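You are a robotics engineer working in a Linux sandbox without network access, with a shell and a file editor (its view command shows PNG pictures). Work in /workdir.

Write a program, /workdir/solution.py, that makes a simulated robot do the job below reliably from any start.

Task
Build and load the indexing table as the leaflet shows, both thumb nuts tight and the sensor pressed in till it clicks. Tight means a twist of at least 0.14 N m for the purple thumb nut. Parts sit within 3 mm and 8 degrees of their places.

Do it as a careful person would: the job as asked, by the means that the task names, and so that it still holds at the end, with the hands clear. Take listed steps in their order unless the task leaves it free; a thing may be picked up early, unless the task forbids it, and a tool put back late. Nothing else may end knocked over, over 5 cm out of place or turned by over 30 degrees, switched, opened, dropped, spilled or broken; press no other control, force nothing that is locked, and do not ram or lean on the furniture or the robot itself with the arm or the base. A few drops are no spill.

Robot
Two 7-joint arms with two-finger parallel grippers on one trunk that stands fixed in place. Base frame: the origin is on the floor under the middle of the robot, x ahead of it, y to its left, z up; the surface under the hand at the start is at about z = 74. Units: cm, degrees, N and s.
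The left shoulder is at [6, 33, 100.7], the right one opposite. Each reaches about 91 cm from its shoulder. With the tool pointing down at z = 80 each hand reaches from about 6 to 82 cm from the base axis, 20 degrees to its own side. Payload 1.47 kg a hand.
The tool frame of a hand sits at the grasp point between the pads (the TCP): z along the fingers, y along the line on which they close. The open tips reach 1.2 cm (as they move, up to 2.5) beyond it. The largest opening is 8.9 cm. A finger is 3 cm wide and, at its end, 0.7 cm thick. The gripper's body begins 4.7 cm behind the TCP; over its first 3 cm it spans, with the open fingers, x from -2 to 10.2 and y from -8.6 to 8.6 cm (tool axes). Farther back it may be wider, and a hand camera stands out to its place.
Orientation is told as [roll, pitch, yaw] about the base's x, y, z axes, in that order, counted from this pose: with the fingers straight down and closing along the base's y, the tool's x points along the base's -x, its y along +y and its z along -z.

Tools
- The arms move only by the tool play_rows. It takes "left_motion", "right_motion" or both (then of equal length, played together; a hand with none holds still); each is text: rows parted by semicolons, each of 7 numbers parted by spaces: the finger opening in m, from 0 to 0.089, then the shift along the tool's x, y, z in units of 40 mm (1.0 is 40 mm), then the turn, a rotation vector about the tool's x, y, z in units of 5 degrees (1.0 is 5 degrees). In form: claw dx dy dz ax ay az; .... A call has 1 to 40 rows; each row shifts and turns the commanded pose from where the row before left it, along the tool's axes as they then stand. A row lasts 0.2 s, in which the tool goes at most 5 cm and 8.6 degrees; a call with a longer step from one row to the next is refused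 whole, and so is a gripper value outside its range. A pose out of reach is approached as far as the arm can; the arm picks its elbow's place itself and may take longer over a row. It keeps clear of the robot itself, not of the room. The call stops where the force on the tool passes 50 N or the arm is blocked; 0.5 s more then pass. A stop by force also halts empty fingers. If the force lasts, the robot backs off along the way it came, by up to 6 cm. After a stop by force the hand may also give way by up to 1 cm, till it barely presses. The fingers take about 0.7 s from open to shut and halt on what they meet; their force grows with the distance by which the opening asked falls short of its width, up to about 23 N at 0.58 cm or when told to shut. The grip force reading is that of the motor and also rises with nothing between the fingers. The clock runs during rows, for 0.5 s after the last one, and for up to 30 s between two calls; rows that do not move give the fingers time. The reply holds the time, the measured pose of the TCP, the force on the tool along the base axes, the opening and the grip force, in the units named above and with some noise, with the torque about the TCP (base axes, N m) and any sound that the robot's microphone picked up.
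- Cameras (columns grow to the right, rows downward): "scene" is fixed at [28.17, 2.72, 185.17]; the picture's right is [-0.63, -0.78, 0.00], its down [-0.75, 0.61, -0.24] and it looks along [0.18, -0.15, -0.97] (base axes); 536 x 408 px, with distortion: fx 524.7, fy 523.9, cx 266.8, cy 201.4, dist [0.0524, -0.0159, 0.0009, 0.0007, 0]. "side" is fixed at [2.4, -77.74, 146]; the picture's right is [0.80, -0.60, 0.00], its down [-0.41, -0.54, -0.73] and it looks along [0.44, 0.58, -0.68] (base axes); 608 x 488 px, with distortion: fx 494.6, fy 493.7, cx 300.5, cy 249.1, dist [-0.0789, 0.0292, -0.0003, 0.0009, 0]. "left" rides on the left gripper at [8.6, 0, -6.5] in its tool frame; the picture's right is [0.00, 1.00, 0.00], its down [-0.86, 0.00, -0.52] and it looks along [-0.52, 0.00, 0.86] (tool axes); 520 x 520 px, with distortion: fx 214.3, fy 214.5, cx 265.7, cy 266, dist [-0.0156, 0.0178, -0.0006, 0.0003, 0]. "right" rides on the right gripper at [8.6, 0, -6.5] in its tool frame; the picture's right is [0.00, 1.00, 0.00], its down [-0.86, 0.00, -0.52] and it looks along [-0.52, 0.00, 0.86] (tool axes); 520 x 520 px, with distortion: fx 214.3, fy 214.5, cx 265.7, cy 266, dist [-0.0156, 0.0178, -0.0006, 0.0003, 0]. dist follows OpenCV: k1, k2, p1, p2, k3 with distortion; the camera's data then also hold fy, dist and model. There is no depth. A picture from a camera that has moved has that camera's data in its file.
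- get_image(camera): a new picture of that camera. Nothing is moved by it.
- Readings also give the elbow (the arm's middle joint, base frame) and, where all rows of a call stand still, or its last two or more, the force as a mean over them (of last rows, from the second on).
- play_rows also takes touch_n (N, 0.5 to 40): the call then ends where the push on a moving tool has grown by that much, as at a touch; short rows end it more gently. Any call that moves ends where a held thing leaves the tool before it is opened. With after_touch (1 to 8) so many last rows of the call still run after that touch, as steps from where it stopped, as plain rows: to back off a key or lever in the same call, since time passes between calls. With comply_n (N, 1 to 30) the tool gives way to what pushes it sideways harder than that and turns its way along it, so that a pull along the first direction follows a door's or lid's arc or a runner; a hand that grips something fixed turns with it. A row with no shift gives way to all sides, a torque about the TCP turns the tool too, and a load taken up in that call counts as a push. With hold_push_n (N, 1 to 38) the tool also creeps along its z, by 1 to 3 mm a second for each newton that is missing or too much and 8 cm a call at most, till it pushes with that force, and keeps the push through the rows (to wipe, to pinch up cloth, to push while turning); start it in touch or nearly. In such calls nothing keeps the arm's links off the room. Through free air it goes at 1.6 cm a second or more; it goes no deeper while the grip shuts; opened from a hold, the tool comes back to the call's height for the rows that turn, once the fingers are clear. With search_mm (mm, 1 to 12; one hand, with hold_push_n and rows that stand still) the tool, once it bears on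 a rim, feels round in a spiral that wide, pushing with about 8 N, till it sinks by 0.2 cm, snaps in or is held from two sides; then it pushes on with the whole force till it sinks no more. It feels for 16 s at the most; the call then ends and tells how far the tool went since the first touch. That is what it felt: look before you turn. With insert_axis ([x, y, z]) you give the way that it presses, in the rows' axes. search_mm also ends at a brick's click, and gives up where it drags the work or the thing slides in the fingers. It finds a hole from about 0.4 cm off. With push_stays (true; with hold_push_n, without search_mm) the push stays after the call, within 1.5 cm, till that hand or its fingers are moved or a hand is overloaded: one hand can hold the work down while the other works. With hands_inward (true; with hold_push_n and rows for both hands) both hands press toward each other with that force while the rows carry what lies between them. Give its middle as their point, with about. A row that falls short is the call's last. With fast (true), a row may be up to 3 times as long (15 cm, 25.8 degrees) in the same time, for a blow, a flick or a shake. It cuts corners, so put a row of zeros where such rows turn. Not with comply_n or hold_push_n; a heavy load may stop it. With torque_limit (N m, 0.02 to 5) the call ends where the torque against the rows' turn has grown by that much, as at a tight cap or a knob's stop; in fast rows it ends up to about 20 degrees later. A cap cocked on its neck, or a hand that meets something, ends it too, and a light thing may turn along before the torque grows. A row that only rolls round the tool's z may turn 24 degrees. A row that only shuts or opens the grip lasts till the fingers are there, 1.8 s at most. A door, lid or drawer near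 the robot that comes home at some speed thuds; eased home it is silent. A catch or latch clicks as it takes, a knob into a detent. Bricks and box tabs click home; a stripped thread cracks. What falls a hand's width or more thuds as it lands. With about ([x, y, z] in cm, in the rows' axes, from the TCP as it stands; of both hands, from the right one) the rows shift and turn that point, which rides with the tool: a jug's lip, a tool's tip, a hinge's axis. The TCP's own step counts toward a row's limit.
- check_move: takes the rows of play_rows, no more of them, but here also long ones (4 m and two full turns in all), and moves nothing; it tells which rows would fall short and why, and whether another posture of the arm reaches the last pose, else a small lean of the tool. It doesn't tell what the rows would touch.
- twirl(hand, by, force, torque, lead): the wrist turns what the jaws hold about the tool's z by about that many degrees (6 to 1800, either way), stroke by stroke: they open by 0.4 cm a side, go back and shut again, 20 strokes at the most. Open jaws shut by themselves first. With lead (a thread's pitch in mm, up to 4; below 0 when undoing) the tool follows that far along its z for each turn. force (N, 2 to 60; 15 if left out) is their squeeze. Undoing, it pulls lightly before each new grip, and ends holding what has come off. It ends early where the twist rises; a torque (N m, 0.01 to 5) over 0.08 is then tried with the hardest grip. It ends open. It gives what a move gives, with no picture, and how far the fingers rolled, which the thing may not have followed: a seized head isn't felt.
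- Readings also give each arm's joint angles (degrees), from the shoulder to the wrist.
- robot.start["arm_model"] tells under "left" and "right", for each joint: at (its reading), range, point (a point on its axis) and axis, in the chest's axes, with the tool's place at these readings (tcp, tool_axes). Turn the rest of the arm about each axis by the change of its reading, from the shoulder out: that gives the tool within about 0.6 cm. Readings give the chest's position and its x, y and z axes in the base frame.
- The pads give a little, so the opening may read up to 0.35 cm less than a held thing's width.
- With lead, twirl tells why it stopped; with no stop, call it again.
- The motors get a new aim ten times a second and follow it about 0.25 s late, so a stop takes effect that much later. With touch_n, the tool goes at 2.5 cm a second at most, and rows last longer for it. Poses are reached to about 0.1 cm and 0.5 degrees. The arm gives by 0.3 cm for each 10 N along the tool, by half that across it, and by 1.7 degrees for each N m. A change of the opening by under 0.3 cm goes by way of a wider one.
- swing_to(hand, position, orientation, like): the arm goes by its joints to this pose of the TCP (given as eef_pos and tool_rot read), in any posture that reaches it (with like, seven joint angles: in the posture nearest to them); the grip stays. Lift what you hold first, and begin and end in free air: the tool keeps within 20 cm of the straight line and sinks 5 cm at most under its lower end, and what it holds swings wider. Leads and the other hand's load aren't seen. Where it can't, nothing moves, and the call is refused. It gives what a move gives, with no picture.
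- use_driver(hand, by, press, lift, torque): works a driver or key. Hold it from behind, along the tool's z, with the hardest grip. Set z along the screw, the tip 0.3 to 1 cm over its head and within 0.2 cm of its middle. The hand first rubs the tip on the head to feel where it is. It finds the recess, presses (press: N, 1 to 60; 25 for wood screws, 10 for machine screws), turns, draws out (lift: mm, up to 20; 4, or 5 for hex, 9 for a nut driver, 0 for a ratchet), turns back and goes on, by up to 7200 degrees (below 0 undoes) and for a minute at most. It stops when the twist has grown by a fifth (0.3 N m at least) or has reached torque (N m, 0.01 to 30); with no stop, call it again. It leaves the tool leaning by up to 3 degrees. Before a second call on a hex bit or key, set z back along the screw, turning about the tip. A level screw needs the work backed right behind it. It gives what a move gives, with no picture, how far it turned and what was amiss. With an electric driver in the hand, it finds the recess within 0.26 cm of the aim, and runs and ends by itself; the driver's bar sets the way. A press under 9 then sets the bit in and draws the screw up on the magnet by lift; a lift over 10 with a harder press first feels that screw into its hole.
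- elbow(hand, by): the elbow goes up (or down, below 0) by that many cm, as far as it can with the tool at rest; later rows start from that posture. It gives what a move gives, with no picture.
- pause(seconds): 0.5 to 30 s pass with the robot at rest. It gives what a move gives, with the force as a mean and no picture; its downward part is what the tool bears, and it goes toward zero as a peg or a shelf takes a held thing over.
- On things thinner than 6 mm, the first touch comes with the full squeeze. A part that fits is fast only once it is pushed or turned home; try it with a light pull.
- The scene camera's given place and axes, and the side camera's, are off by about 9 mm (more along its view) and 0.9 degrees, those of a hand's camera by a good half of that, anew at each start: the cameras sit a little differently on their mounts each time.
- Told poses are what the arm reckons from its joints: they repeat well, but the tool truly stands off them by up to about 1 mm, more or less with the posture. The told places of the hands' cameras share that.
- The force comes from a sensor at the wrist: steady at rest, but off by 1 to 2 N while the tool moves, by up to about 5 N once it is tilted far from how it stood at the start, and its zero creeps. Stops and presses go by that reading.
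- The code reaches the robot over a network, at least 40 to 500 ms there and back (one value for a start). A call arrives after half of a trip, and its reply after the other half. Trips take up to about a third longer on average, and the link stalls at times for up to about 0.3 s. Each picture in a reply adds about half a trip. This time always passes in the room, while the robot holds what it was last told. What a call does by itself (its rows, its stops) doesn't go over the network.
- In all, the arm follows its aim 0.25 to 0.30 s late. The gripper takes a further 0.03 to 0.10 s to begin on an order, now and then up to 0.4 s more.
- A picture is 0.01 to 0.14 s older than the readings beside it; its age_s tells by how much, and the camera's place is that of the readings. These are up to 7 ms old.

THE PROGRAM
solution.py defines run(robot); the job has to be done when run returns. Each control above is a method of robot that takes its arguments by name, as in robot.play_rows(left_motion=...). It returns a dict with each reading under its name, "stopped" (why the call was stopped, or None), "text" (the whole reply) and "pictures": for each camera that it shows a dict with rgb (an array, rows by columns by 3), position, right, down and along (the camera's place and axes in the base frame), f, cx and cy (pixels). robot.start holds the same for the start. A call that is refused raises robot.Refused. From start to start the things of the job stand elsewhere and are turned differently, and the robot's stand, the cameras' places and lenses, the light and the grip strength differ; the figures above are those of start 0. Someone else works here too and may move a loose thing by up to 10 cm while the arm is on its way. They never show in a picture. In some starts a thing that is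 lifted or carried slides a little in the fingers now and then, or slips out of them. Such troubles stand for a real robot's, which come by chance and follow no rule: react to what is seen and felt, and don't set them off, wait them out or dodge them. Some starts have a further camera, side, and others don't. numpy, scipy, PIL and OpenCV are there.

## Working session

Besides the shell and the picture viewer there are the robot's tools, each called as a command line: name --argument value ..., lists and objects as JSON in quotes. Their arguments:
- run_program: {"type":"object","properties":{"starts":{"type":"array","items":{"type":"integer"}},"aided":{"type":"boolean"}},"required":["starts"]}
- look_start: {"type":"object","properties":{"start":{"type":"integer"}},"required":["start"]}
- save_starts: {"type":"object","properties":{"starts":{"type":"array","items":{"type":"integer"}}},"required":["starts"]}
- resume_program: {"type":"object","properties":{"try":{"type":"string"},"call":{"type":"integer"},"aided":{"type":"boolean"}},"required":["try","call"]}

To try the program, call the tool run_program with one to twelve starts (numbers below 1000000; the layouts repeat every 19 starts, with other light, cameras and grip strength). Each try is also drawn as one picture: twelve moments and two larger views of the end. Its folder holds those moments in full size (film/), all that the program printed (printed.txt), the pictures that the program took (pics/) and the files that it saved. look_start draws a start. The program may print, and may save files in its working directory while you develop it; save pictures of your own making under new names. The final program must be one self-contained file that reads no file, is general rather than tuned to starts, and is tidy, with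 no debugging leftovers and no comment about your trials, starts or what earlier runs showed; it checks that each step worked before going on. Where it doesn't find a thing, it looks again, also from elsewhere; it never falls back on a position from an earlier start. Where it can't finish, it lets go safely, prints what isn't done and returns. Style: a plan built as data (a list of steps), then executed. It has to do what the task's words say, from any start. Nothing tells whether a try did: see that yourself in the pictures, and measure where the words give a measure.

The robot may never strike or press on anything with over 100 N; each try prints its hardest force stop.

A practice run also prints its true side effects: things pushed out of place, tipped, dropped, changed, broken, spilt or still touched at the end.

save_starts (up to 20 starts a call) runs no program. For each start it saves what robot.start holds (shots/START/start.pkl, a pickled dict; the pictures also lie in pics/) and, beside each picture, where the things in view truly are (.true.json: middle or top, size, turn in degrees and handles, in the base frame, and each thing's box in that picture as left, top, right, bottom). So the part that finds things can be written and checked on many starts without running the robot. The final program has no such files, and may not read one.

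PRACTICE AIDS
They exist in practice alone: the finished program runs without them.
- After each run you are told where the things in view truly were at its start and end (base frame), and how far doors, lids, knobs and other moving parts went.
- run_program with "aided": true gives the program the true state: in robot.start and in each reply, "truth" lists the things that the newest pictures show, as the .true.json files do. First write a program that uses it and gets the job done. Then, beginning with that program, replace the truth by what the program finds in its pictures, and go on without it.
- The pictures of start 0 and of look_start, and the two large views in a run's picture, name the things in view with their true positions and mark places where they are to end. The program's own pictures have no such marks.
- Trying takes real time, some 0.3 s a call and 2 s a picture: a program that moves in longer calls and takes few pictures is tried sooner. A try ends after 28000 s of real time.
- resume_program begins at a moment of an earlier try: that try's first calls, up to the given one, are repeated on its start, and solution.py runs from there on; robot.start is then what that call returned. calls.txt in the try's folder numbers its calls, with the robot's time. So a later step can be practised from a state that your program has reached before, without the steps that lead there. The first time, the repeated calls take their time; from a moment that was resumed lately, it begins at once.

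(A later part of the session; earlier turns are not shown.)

View /tmp/m0.png

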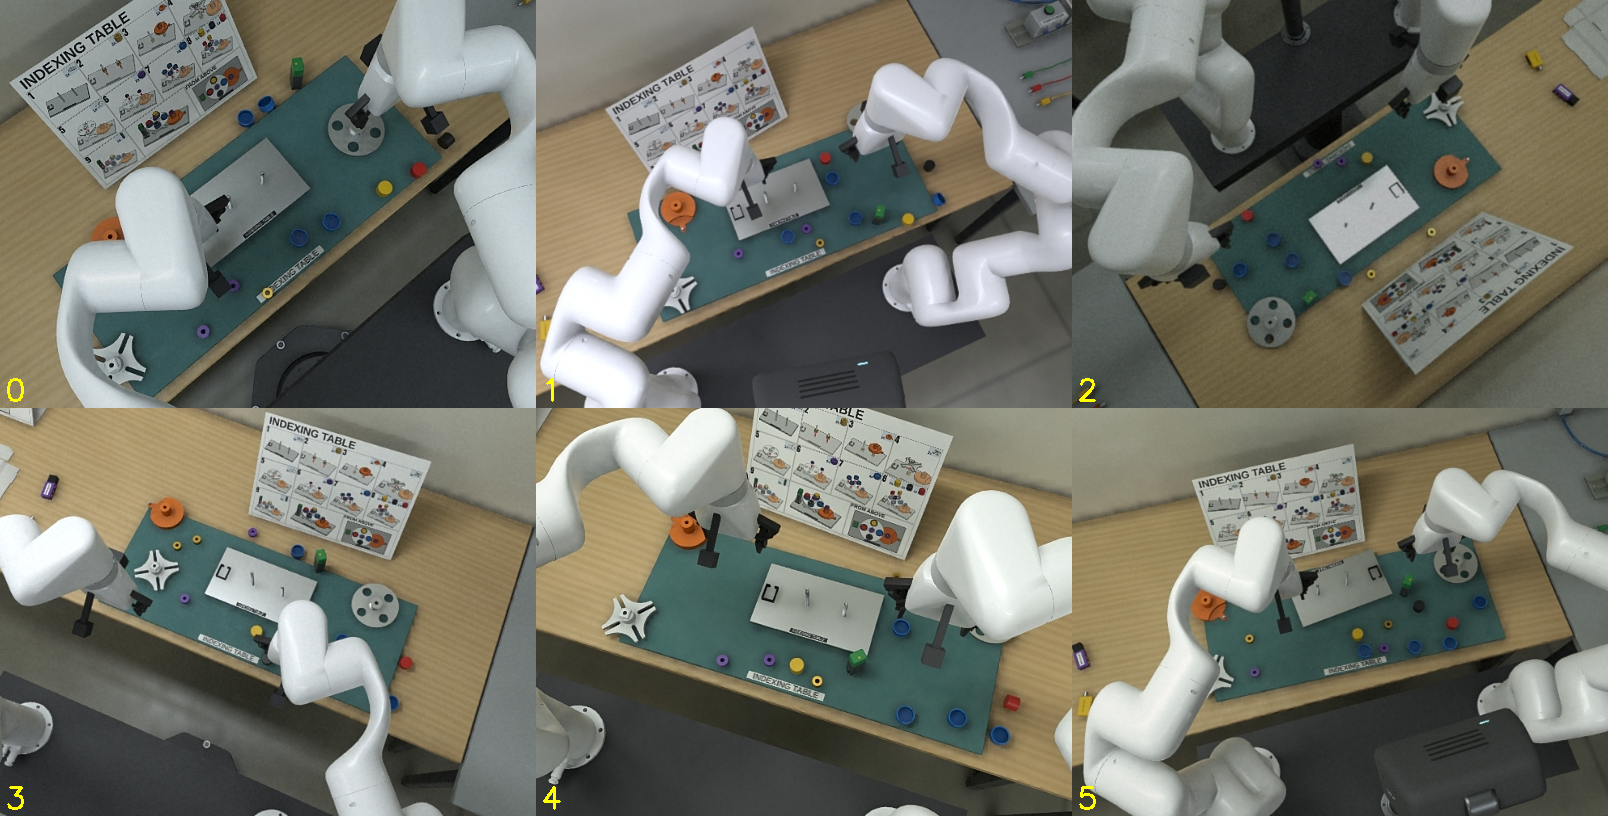

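View /tmp/m1.png

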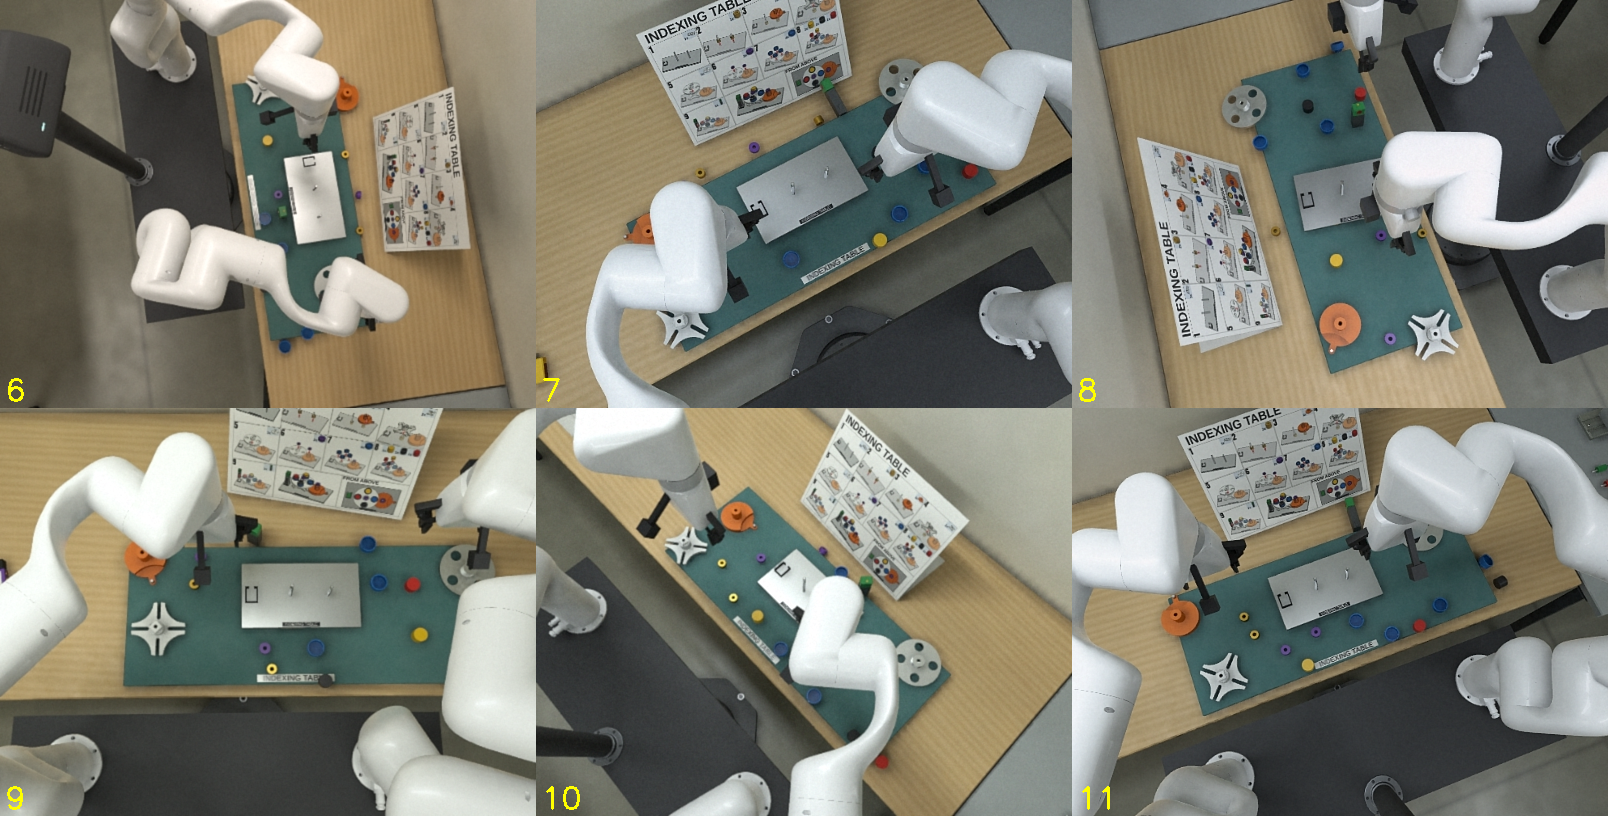

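View /tmp/m2.png

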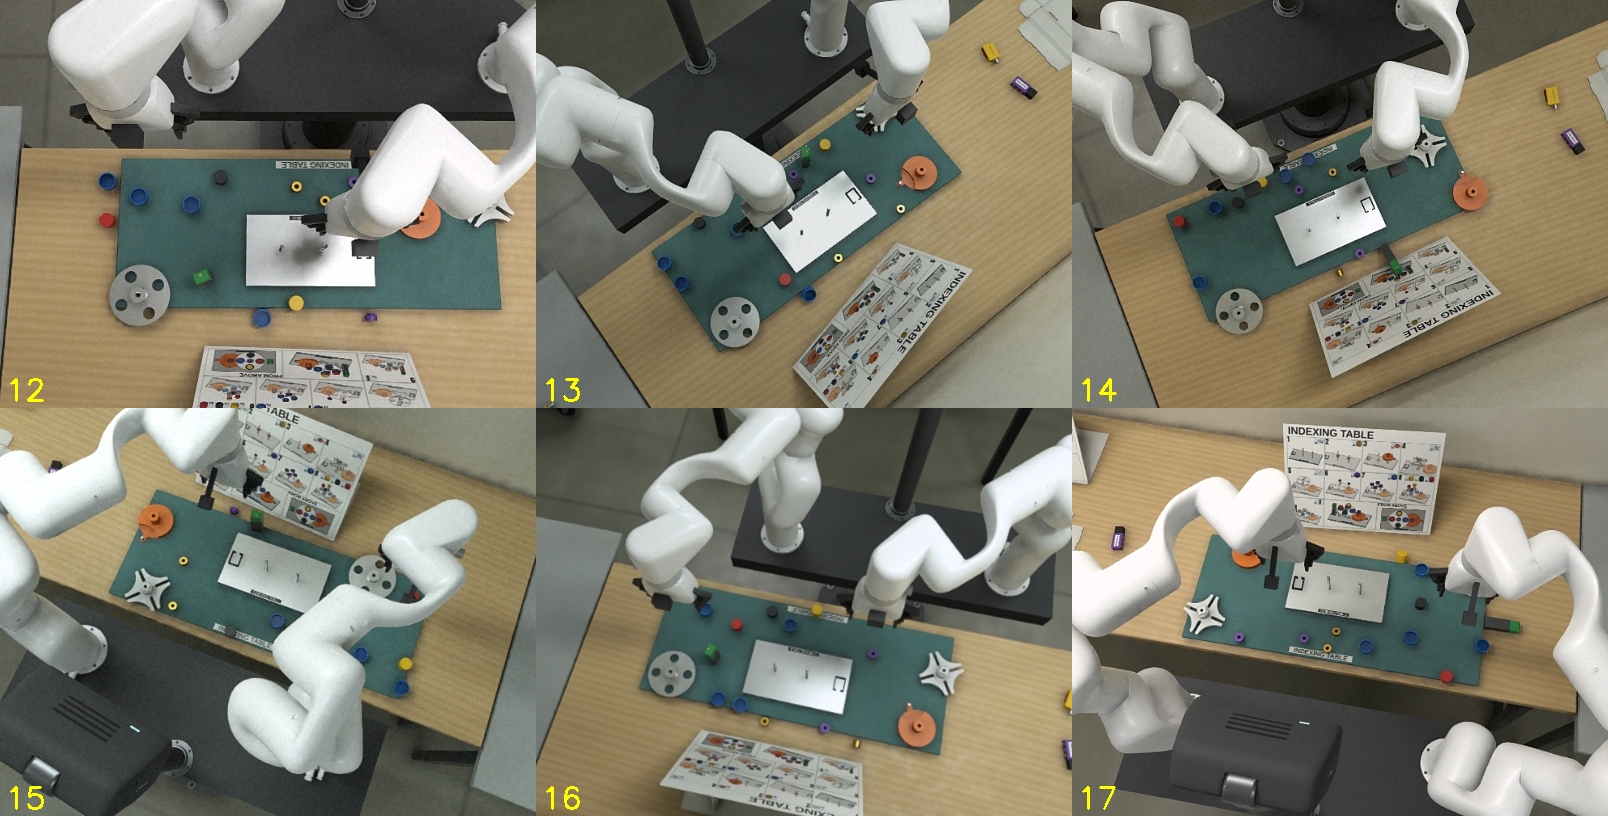

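look_start --start 8

```text
time_s: 0.0
left_eef_pos: [45.15, 10.12, 104.73]
left_tool_rot: [-0.1, 0.0, 0.1]
left_ft_force: [0.0, 0.0, 0.0]
left_torque: [0.0, 0.0, 0.0]
left_gripper_width: 8.88
left_finger_force: 0.0
left_joint angles: [27.6, -5.1, 2.5, 109.4, 0.3, 75.7, -149.9]
left_elbow: [8.18, 31.59, 130.39]
right_eef_pos: [39.41, -24.21, 107.75]
right_tool_rot: [0.0, 0.0, 0.1]
right_ft_force: [0.0, 0.0, 0.0]
right_torque: [0.0, 0.0, 0.0]
right_gripper_width: 8.88
right_finger_force: 0.1
right_joint angles: [76.0, -39.9, -42.5, 122.0, -25.7, 89.7, -139.0]
right_elbow: [5.6, -49.21, 125.7]
chest position: [0.0, -0.0, 100.7]
chest axes: [[1.0, 0.0004, 0.0], [-0.0004, 1.0, 0.0], [0.0, 0.0, 1.0]]
pictures: runs/002_start8/pics/000_scene.png, runs/002_start8/pics/000_right.png, runs/002_start8/pics/000_left.png, runs/002_start8/pics/000_side.png
```

```bash
mkdir -p /workdir/dev; cd /workdir; cat > dev/base.py <<'E'
import math
import numpy as np
import cv2
from scipy.spatial.transform import Rotation as Rot

DOWN = np.diag([-1.0, 1.0, -1.0])
def rz(a): return Rot.from_euler('z', a, degrees=True).as_matrix()
def ry(a): return Rot.from_euler('y', a, degrees=True).as_matrix()
def rx(a): return Rot.from_euler('x', a, degrees=True).as_matrix()
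def from_rpy(r): return Rot.from_euler('xyz', r, degrees=True).as_matrix() @ DOWN
def to_rpy(R): return Rot.from_matrix(R @ DOWN).as_euler('xyz', degrees=True)

class Cam:
    def __init__(s, p):
        s.rgb = p.get('rgb'); s.pos = np.array(p['position'], float)
        s.R = np.array([p['right'], p['down'], p['along']], float)
        s.K = np.array([[p['f'], 0, p['cx']], [0, p.get('fy', p['f']), p['cy']], [0, 0, 1.]])
        s.dist = np.array(p.get('dist', [0]*5), float)
    def project(s, P):
        q = (np.asarray(P, float).reshape(-1, 3) - s.pos) @ s.R.T
        return cv2.projectPoints(q, np.zeros(3), np.zeros(3), s.K, s.dist)[0].reshape(-1, 2)
    def rays(s, uv):
        n = cv2.undistortPoints(np.asarray(uv, float).reshape(-1, 1, 2), s.K, s.dist).reshape(-1, 2)
        d = np.c_[n, np.ones(len(n))] @ s.R
        return d / np.linalg.norm(d, axis=1)[:, None]
    def on_z(s, uv, z):
        d = s.rays(uv)
        return s.pos + d * ((z - s.pos[2]) / d[:, 2])[:, None]
def tri(obs):
    A = np.zeros((3, 3)); b = np.zeros(3)
    for c, uv in obs:
        d = c.rays([uv])[0]; M = np.eye(3) - np.outer(d, d); A += M; b += M @ c.pos
    return np.linalg.solve(A, b)

class Arm:
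    def __init__(s, robot, name):
        s.robot = robot; s.name = name; s.read(robot.start); s.sync(); s.claw = min(.089,s.r[name+'_gripper_width']/100)
    def read(s, r): s.r = r
    def sync(s):
        s.p = np.array(s.r[s.name + '_eef_pos']); s.R = from_rpy(s.r[s.name + '_tool_rot'])
    def rows(s, p, R, claw, step=4.0, turn=8.0):
        rv = Rot.from_matrix(s.R.T @ R).as_rotvec(degrees=True)
        n = max(1, math.ceil(max(np.linalg.norm(p - s.p) / step, np.linalg.norm(rv) / turn)))
        out = []; Rc = s.R
        for i in range(n):
            d = Rc.T @ (p - s.p) / n / 4
            out.append('%.4f ' % claw + ' '.join('%.5f' % v for v in [*d, *(rv / n / 5)]))
            Rc = Rc @ Rot.from_rotvec(rv / n, degrees=True).as_matrix()
        return out
    def go(s, p=None, R=None, claw=None, step=4.0, turn=8.0, **kw):
        s.sync()
        p = s.p if p is None else np.array(p, float); R = s.R if R is None else R
        if claw is not None: s.claw = claw
        rows = s.rows(p, R, s.claw, step, turn)
        for i in range(0, len(rows), 40):
            s.read(s.robot.play_rows(**{s.name + '_motion': ';'.join(rows[i:i + 40])}, **kw))
            if s.r['stopped']: print('STOP', s.r['stopped']); break
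        s.sync()
        return s.r
CAM_AT = np.array([8.6, 0, -6.5])
CAM_R = np.array([[0,1,0],[-.856,0,-.517],[-.517,0,.856]])
def look_pose(target, dist, R):
    along = R @ CAM_R[2]
    return np.array(target) - along * dist - R @ CAM_AT
E
cat > /tmp/a.py <<'E'
import sys; sys.path.insert(0,'dev')
from base import *
import pickle
s=pickle.load(open('shots/0/start.pkl','rb'))
C={k:Cam(v) for k,v in s['pictures'].items()}
print(C['scene'].on_z([[105,188],[257,77]],74))
print(C['left'].on_z([[293,318]],74),C['right'].on_z([[280,323],[479,322]],74))
print(tri([(C['scene'],(105,188)),(C['left'],(293,318)),(C['right'],(479,322))]))
print(tri([(C['scene'],(257,77)),(C['right'],(280,323))]))
s=pickle.load(open('shots/3/start.pkl','rb'))
cv2.imwrite('/tmp/a.png',np.hstack([cv2.resize(s['pictures'][k]['rgb'][:,:,::-1],None,fx=1,fy=1)[:408] for k in('scene','side')]))
print([s['pictures'][k]['rgb'].shape for k in s['pictures']])
E
python3 /tmp/a.py
```

```text
[[ 73.81101422  11.14432623  74.        ]
 [ 73.52793108 -31.2941889   74.        ]]
[[73.24264574  9.00743263 74.        ]] [[ 74.15227779 -32.81242463  74.        ]
 [ 73.56624289  14.05965747  74.        ]]
[71.67192291 10.08069284 76.41479734]
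[ 74.35069963 -32.2057162   73.15809954]
[(408, 536, 3), (520, 520, 3), (520, 520, 3), (488, 608, 3)]
```

View /tmp/a.png

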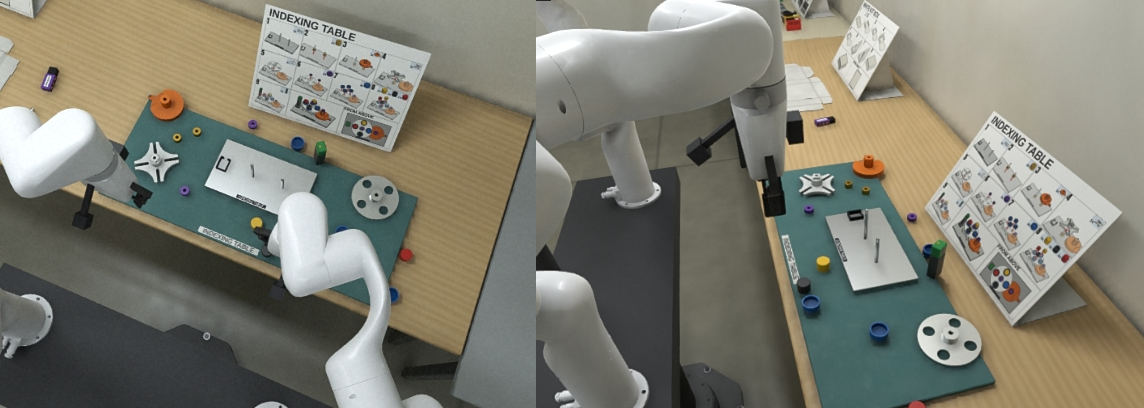

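```bash
cd /workdir; cat dev/base.py > solution.py; cat >> solution.py <<'E'
def run(robot):
    L=Arm(robot,'left'); Rr=Arm(robot,'right')
    r=L.go([35,35,105]); print(r['text']); print(r.keys(), list(r['pictures']))
    a=math.radians(30)
    R=ry(-29)@DOWN
    for u in (6,14,22):
        for y in (-24,-11,3):
            t=np.array([73.5+u*math.sin(a),y,74+u*math.cos(a)])
            RR=R if u>10 else ry(-15)@DOWN
            p=look_pose(t,15 if u>10 else 20,RR); p[2]=max(p[2],83)
            r=Rr.go(p,RR); print(p,Rr.p,r['right_joint angles'])
            robot.get_image(camera='right')
    Rr.go([50,-10,100],DOWN)
    for t,d in (([52.3,-11.4,78],22),([52.3,-1,78],16),([48.9,-41.4,76.5],16),([38,-19,76],15),([36,-1,76],15),([66.5,-38.8,80],17)):
        p=look_pose(t,d,DOWN); p[2]=max(p[2],88); Rr.go(p,DOWN); robot.get_image(camera='right')
    Rr.go([35,-40,105])
    for t,d in (([61.1,13.5,77.4],16),([41.7,27.7,77.3],16)):
        p=look_pose(t,d,DOWN); L.go(p+[0,0,5],DOWN); L.go(p,DOWN); robot.get_image(camera='left');L.go(p+[0,0,5],DOWN)
E
```

```text
(no output)
```

run_program --starts '[0]' --aided true

```text
start 0: the program ran to its end; ended at 64 s after 41 calls; force stops 0; side effects: none; picture: runs/003_start0/film.png
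truly, at the start (base frame, cm): spindle plate middle [52.3, -11.4, 80.2], turned -90.0 degrees; brass bush middle [33.6, -3.7, 76.0], turned 148.0 degrees; brass bush middle [66.3, -3.1, 74.8], turned -159.0 degrees; orange drive wheel middle [61.1, 13.5, 77.4], turned -160.0 degrees; white star wheel middle [41.7, 27.7, 77.3], turned 167.0 degrees; round table plate middle [48.9, -41.4, 76.5], turned 39.0 degrees; blue nest cup middle [65.8, -29.9, 75.6], turned -168.0 degrees; blue nest cup middle [38.2, -15.8, 76.3], turned -123.0 degrees; blue nest cup middle [66.3, -24.2, 75.1], turned 15.0 degrees; blue nest cup middle [36.5, -23.2, 76.3], turned -100.0 degrees; red test slug middle [33.4, -45.2, 76.4], turned -117.0 degrees; black test slug middle [34.6, -55.0, 75.5], turned -176.0 degrees; yellow test slug middle [34.9, -36.8, 76.4], turned 51.0 degrees; purple thumb nut middle [35.8, 10.9, 75.9], turned -114.0 degrees; purple thumb nut middle [39.1, 0.8, 75.9], turned -76.0 degrees; green-headed sensor middle [66.5, -38.8, 78.6], turned -120.0 degrees
truly, at the end (base frame, cm): spindle plate middle [52.3, -11.4, 80.2], turned -90.0 degrees; brass bush middle [33.6, -3.7, 76.0], turned 148.0 degrees; brass bush middle [66.3, -3.1, 74.8], turned -159.0 degrees; orange drive wheel middle [61.1, 13.5, 77.4], turned -160.0 degrees; white star wheel middle [41.7, 27.7, 77.3], turned 167.0 degrees; round table plate middle [48.9, -41.4, 76.5], turned 39.0 degrees; blue nest cup middle [65.8, -29.9, 75.6], turned -168.0 degrees; blue nest cup middle [38.2, -15.8, 76.3], turned -123.0 degrees; blue nest cup middle [66.3, -24.2, 75.1], turned 15.0 degrees; blue nest cup middle [36.5, -23.2, 76.3], turned -100.0 degrees; red test slug middle [33.4, -45.2, 76.4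], turned -117.0 degrees; black test slug middle [34.6, -55.0, 75.5], turned -176.0 degrees; yellow test slug middle [34.9, -36.8, 76.4], turned 51.0 degrees; purple thumb nut middle [35.8, 10.9, 75.9], turned -114.0 degrees; purple thumb nut middle [39.1, 0.8, 75.9], turned -76.0 degrees; green-headed sensor middle [66.5, -38.8, 78.6], turned -120.0 degrees
time_s: 2.6
left_eef_pos: [34.96, 35.02, 104.95]
left_tool_rot: [-0.2, -0.2, 0.0]
left_ft_force: [0.1, 0.3, 0.0]
left_torque: [-0.03, 0.03, 0.02]
left_gripper_width: 8.89
left_finger_force: 0.1
left_joint angles: [21.9, -40.1, -18.6, 135.8, -11.7, 82.7, -171.0]
left_elbow: [-7.4, 40.21, 126.27]
right_eef_pos: [44.67, -36.22, 104.2]
right_tool_rot: [-0.1, -0.1, 0.0]
right_ft_force: [0.3, 0.1, 0.3]
right_torque: [-0.01, 0.04, 0.0]
right_gripper_width: 8.89
right_finger_force: 0.1
right_joint angles: [-68.0, -31.2, 50.2, 121.5, 23.8, 80.4, 153.5]
right_elbow: [5.09, -20.12, 127.51]
left joints allow a turn about the tool's z of: [80.0, -360.0]
chest position: [-0.02, 0.02, 100.69]
chest axes: [[1.0, 0.0, 0.0], [0.0, 1.0, 0.0], [0.0, 0.0, 1.0]]
dict_keys(['stopped', 'text', 'time_s', 'left_eef_pos', 'left_tool_rot', 'left_ft_force', 'left_torque', 'left_gripper_width', 'left_finger_force', 'left_joint angles', 'left_elbow', 'right_eef_pos', 'right_tool_rot', 'right_ft_force', 'right_torque', 'right_gripper_width', 'right_finger_force', 'right_joint angles', 'right_elbow', "left joints allow a turn about the tool's z of", 'chest position', 'chest axes', 'truth', 'pictures']) []
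[ 72.0706308  -24.          89.00393956] [ 72.06 -24.06  89.02] [-129.7, -48.5, 121.3, 87.4, 48.3, 54.9, 162.0]
[ 72.0706308  -11.          89.00393956] [ 72.08 -10.96  88.99] [-122.4, -55.6, 119.7, 77.0, 49.2, 59.0, 175.5]
[72.0706308   3.         89.00393956] [72.03 -5.3  89.05] [-117.7, -84.6, 80.7, 66.5, 89.9, 85.6, 175.2]
[ 78.16536066 -24.          92.07910873] [ 78.22 -23.91  92.03] [-124.8, -84.3, 81.6, 81.2, 98.7, 73.5, 152.0]
[ 78.16536066 -11.          92.07910873] [ 78.19 -11.08  92.12] [-120.3, -85.9, 80.2, 70.8, 95.3, 72.1, 168.4]
[78.16536066  3.         92.07910873] [78.12 -6.15 92.11] [-120.4, -83.9, 83.2, 63.5, 89.9, 69.9, 175.4]
[ 82.16536066 -24.          99.00731196] [ 82.22 -23.86  98.94] [-136.5, -75.0, 84.9, 61.2, 88.9, 74.0, 160.2]
[ 82.16536066 -11.          99.00731196] [ 82.06 -12.45  98.97] [-135.1, -77.1, 82.6, 48.4, 87.7, 74.9, 175.0]
[82.16536066  3.         99.00731196] [ 82.01 -12.04  98.97] [-135.1, -77.2, 82.5, 47.8, 87.5, 75.0, 175.6]
```

```bash
cd /workdir; ls runs/003_start0 runs/003_start0/pics; head -c 1500 runs/003_start0/calls.txt; cat > dev/mont.py <<'E'
import sys,cv2,numpy as np
# usage: mont.py out cols scale rot files...
out,cols,sc,rot=sys.argv[1],int(sys.argv[2]),float(sys.argv[3]),int(sys.argv[4])
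ims=[]
for f in sys.argv[5:]:
    im=cv2.imread(f)
    if rot: im=im[::-1,::-1].copy()
    im=cv2.resize(im,None,fx=sc,fy=sc,interpolation=cv2.INTER_CUBIC if sc>1 else cv2.INTER_AREA)
    if ims and im.shape!=ims[0].shape: im=cv2.resize(im,ims[0].shape[1::-1])
    cv2.putText(im,f.split('/')[-1][:-4],(3,14),0,.5,(0,255,255),1)
    ims.append(im)
while len(ims)%cols: ims.append(ims[0]*0)
cv2.imwrite(out,np.vstack([np.hstack(ims[i:i+cols]) for i in range(0,len(ims),cols)]))
E
python3 dev/mont.py /tmp/a.png 3 1 1 $(ls runs/003_start0/pics/*.png | grep -v 000_| head -9)
```

```text
runs/003_start0:
calls.txt
film
film.png
pics
printed.txt
solution.py

runs/003_start0/pics:
000_left.json
000_left.png
000_right.json
000_right.png
000_scene.json
000_scene.png
000_side.json
000_side.png
004_right.json
004_right.png
006_right.json
006_right.png
009_right.json
009_right.png
011_right.json
011_right.png
013_right.json
013_right.png
016_right.json
016_right.png
018_right.json
018_right.png
021_right.json
021_right.png
023_right.json
023_right.png
027_right.json
027_right.png
029_right.json
029_right.png
032_right.json
032_right.png
034_right.json
034_right.png
037_right.json
037_right.png
039_right.json
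039_right.png
044_left.json
044_left.png
049_left.json
049_left.png
1 2.6 s play_rows
2 5.5 s play_rows
3 5.9 s get_image
4 8.0 s play_rows
5 8.4 s get_image
6 11.0 s play_rows
7 11.4 s get_image
8 13.5 s play_rows
9 13.9 s get_image
10 15.9 s play_rows
11 16.3 s get_image
12 17.9 s play_rows
13 18.3 s get_image
14 21.2 s play_rows
15 21.6 s get_image
16 24.4 s play_rows
17 24.8 s get_image
18 26.2 s play_rows
19 26.6 s get_image
20 29.6 s play_rows
21 32.0 s play_rows
22 32.4 s get_image
23 34.1 s play_rows
24 34.5 s get_image
25 37.9 s play_rows
26 38.3 s get_image
27 40.9 s play_rows
28 41.3 s get_image
29 44.2 s play_rows
30 44.6 s get_image
31 48.2 s play_rows
32 48.6 s get_image
33 51.5 s play_rows
34 54.5 s play_rows
35 55.8 s play_rows
36 56.2 s get_image
37 58.0 s play_rows
38 60.5 s play_rows
39 61.8 s play_rows
40 62.2 s get_image
41 63.8 s play_rows
```

View /tmp/a.png

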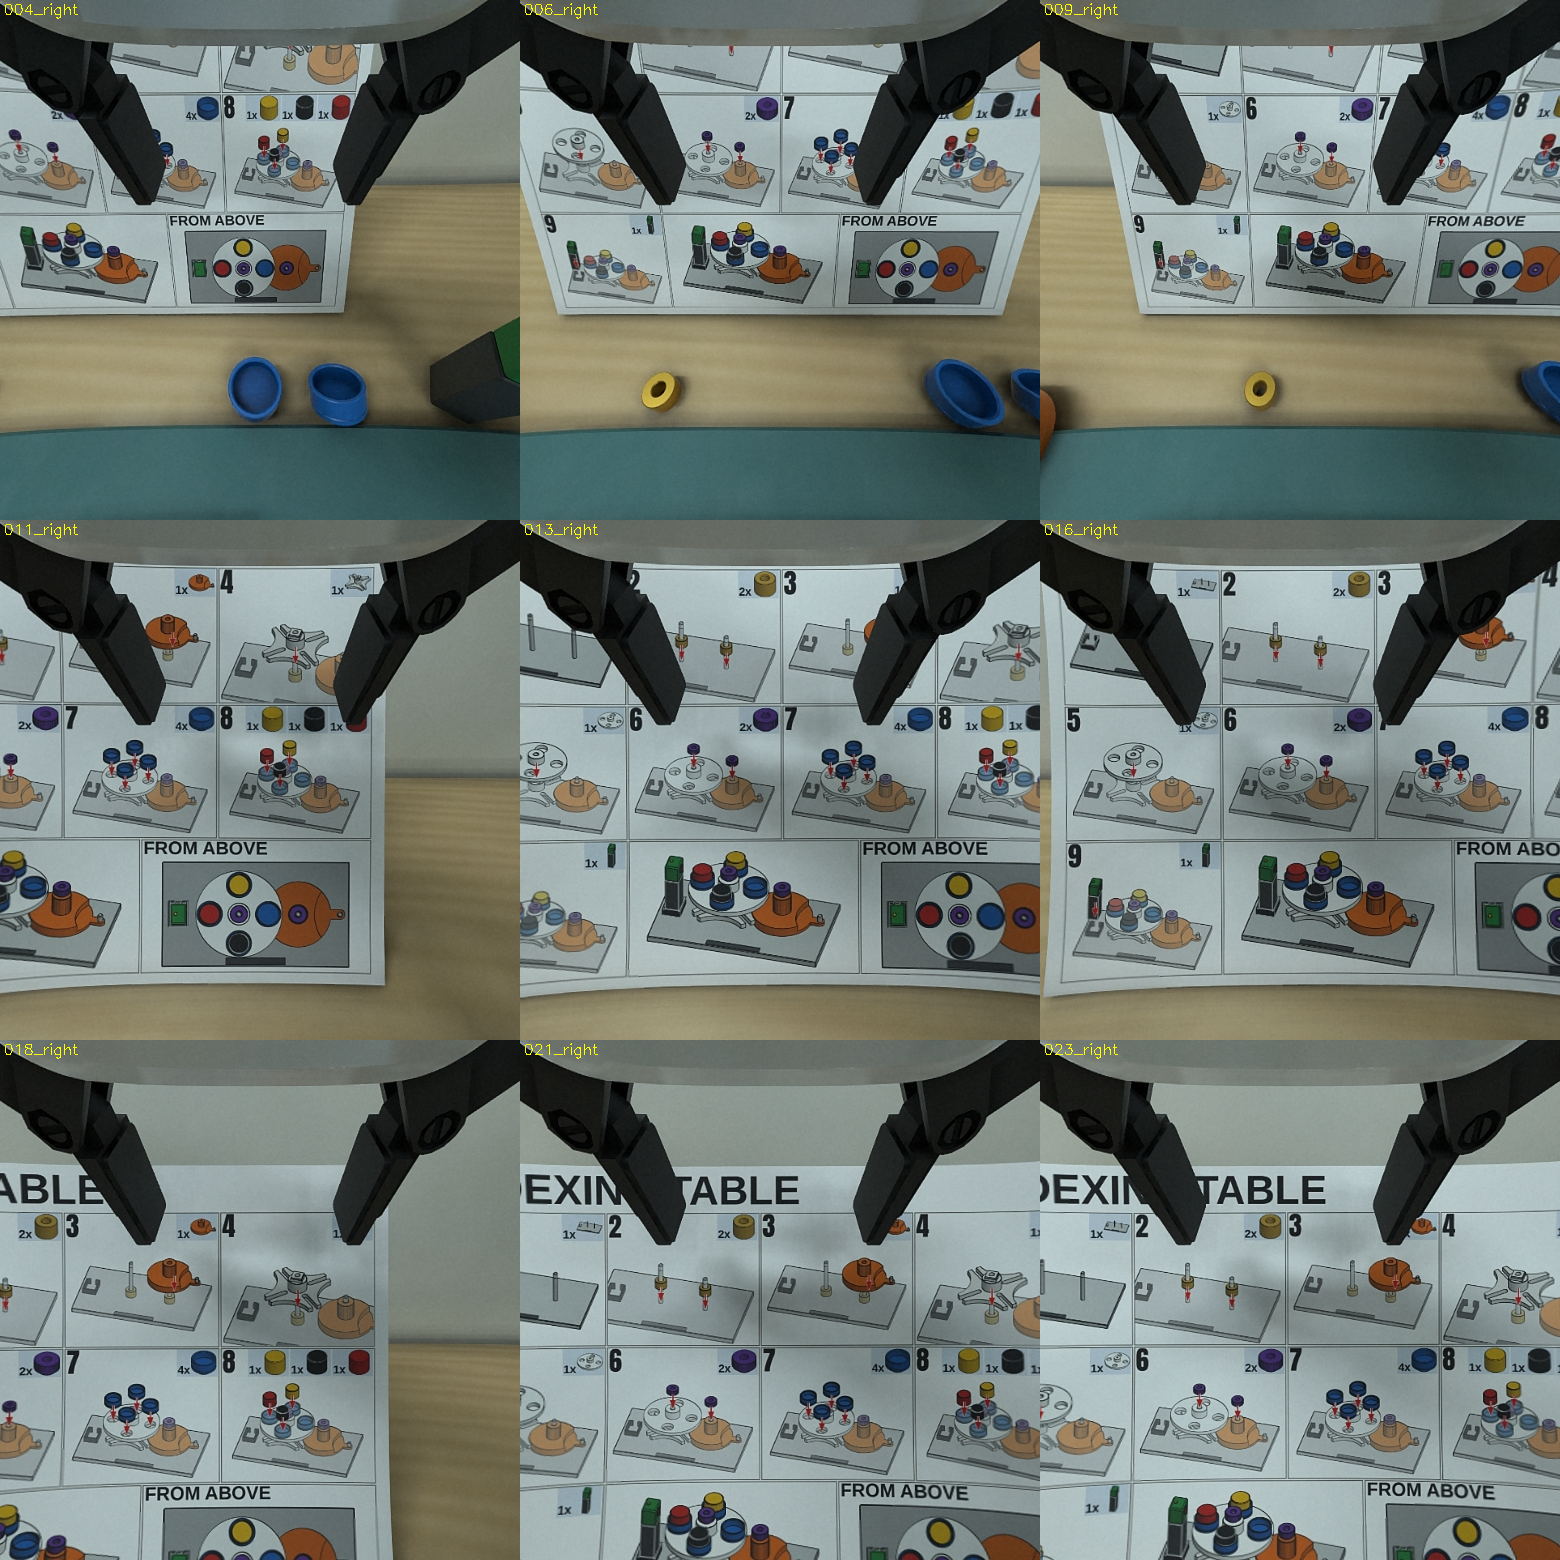

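```bash
cd /workdir; python3 dev/mont.py /tmp/a.png 3 1 1 $(ls runs/003_start0/pics/*.png | tail -8); python3 -c "
import cv2,numpy as np
def g(n,x,y,w,h,s=4): 
    im=cv2.imread(f'runs/003_start0/pics/{n}_right.png')[::-1,::-1]
    return cv2.resize(im[y:y+h,x:x+w],None,fx=s,fy=s,interpolation=cv2.INTER_CUBIC)
cv2.imwrite('/tmp/b.png',np.vstack([g('018',0,170,390,140),g('016',10,180,390,140),np.hstack([g('011',160,320,195,140),g('016',180,320,195,140)])]))
"
```

```text
(no output)
```

View /tmp/a.png

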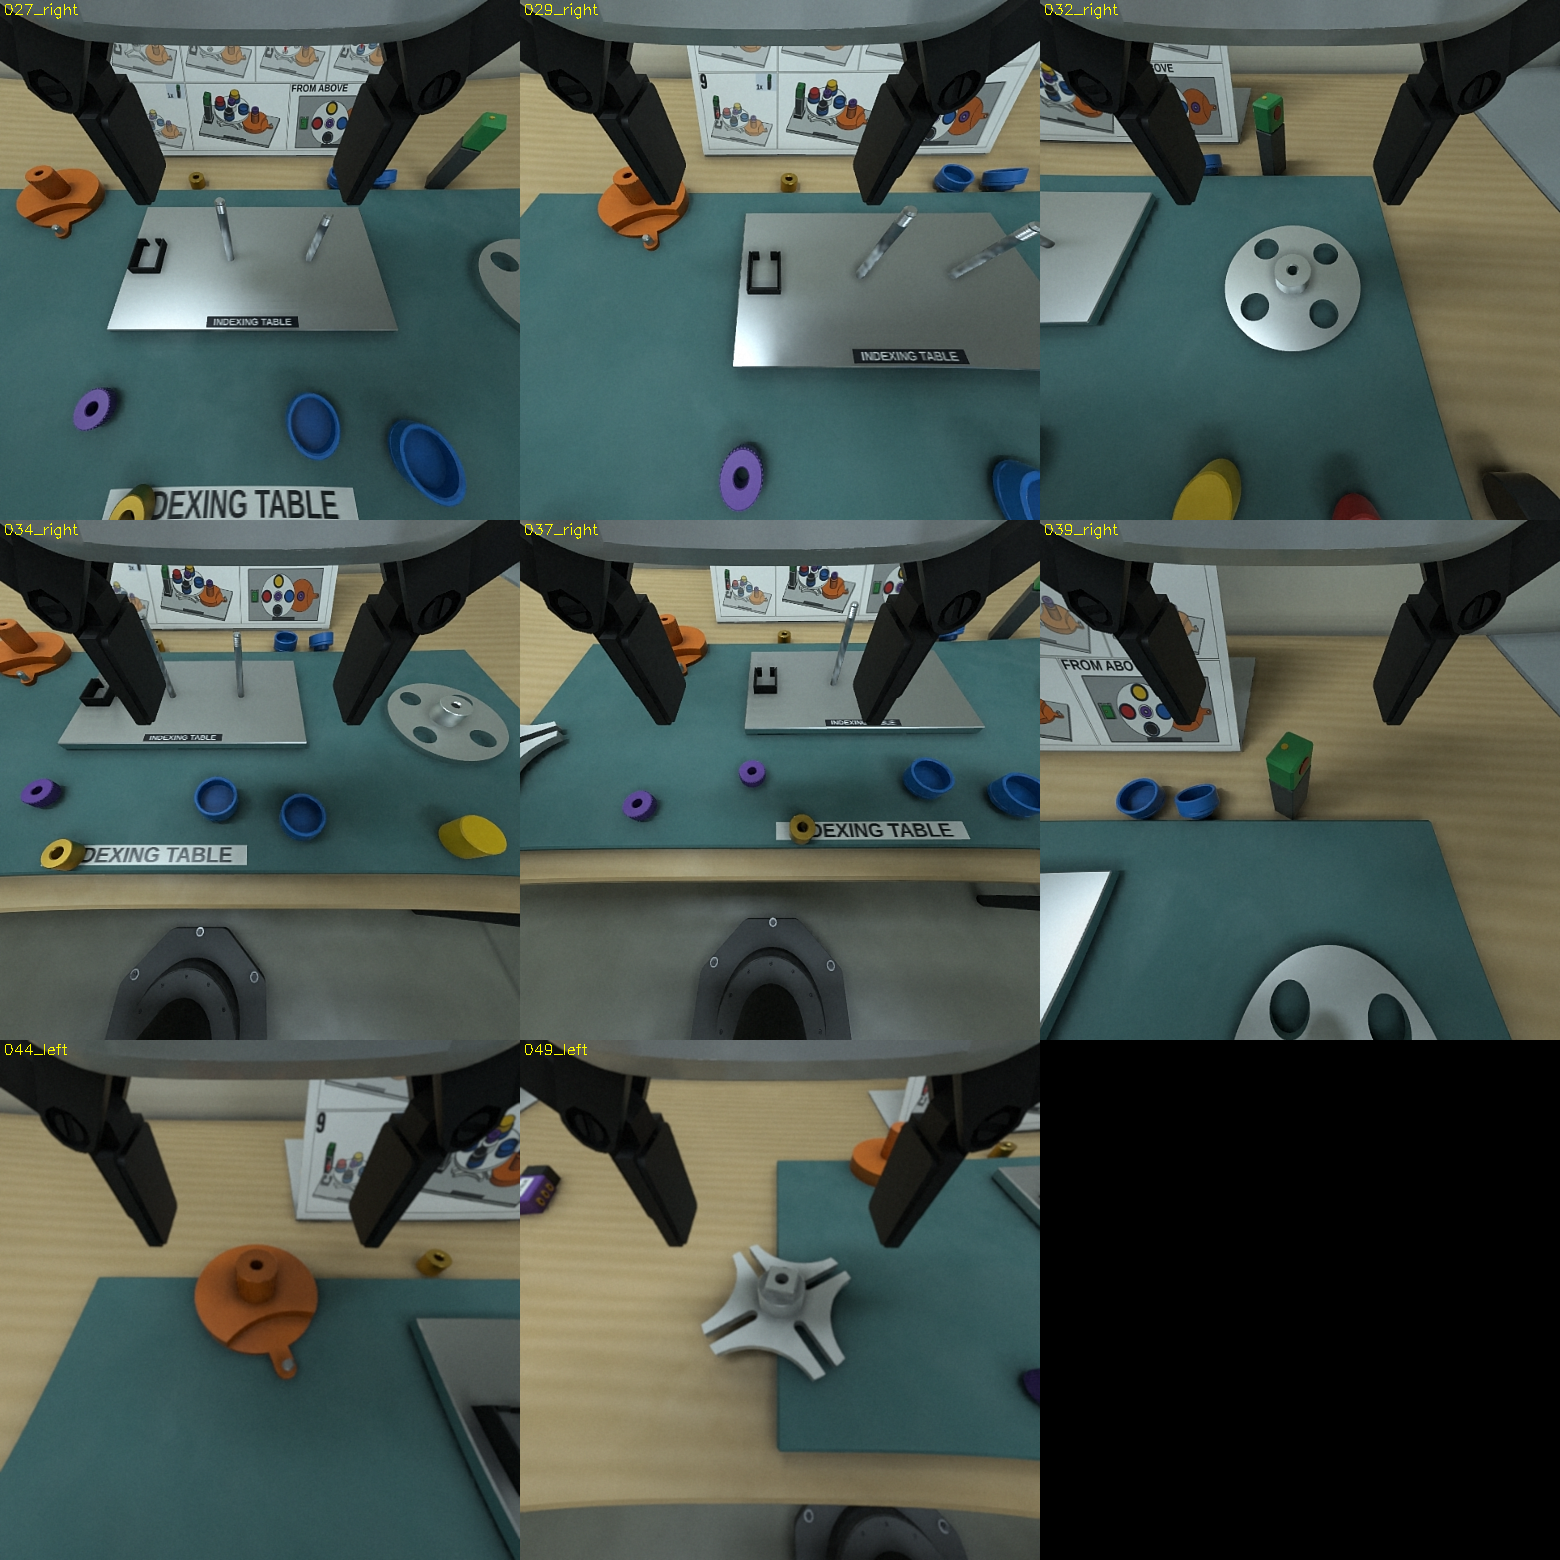

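View /tmp/b.png

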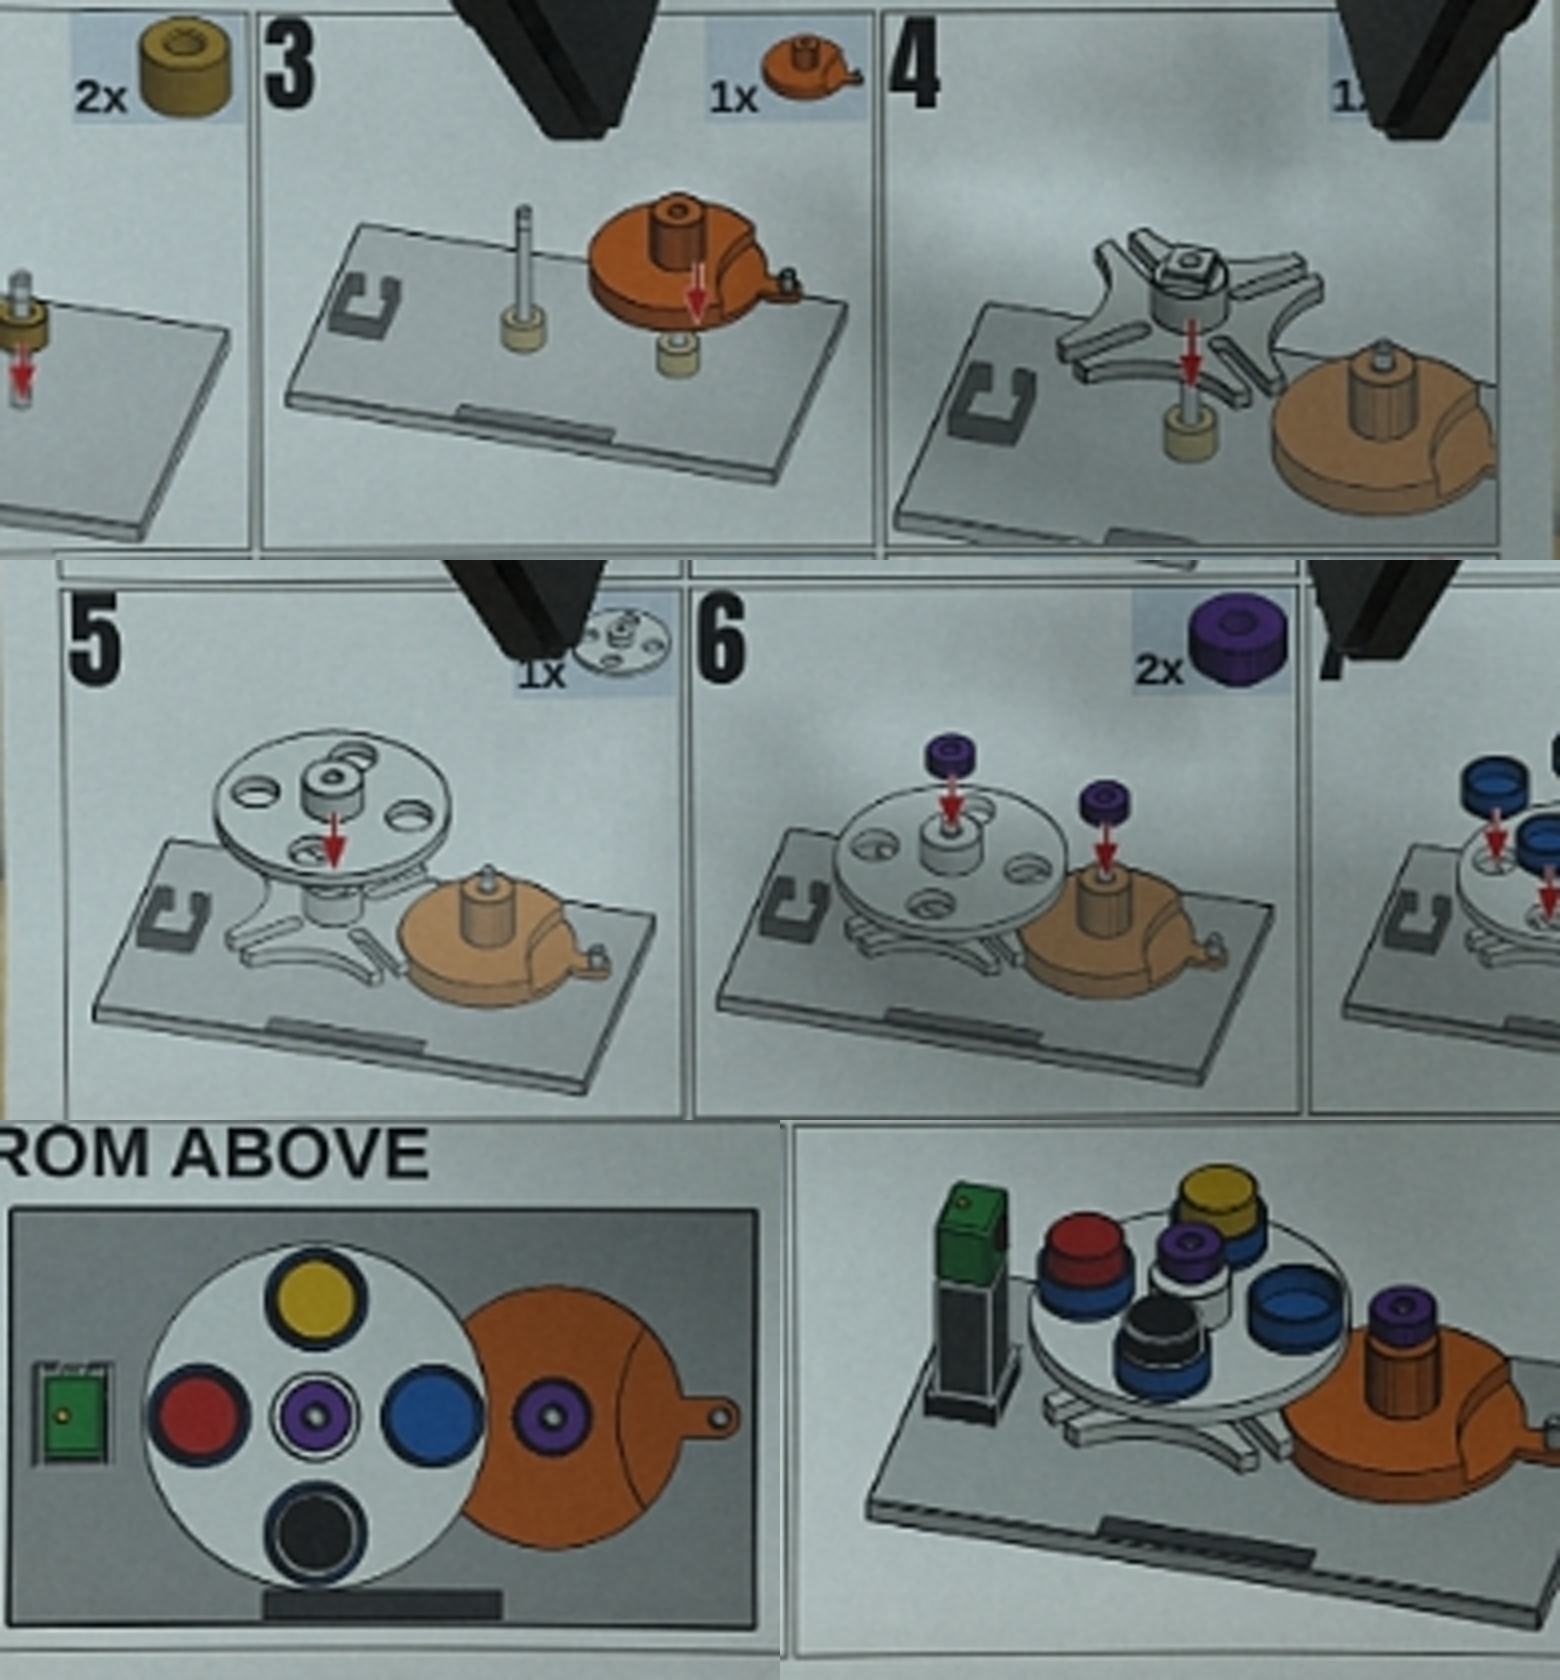

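```bash
cd /workdir; cat > dev/data.py <<'E'
import pickle, json, glob
def truth(i):
    th={}
    for f in glob.glob(f'/workdir/shots/{i}/pics/*.true.json'):
        for t in json.load(open(f))['things']:
            th[(t['name'],tuple(t['centre']))]=t
    return [th[k] for k in sorted(th)]
def start(i): return pickle.load(open(f'/workdir/shots/{i}/start.pkl','rb'))
E
cat > /tmp/a.py <<'E'
import sys; sys.path.insert(0,'dev')
from base import *
from data import *
ims=[]
for i in range(20):
    s=start(i); pl=[t for t in truth(i) if t['name']=='spindle plate'][0]['centre']
    a=math.radians(30)
    ys=np.linspace(30,-30,390); us=np.linspace(36,-6,270)
    Y,U=np.meshgrid(ys,us)
    P=np.stack([pl[0]+21.4+U*math.sin(a),pl[1]+Y,74+U*math.cos(a)],-1)
    c=Cam(s['pictures']['side']); uv=c.project(P).reshape(270,390,2).astype('f4')
    im=cv2.remap(c.rgb,uv[...,0],uv[...,1],cv2.INTER_CUBIC)[:,:,::-1].copy()
    cv2.putText(im,str(i),(5,25),0,1,(0,255,255),2)
    ims.append(im)
cv2.imwrite('/tmp/a.png',np.vstack([np.hstack(ims[i:i+4]) for i in range(0,20,4)]))
E
python3 /tmp/a.py
```

```text
(no output)
```

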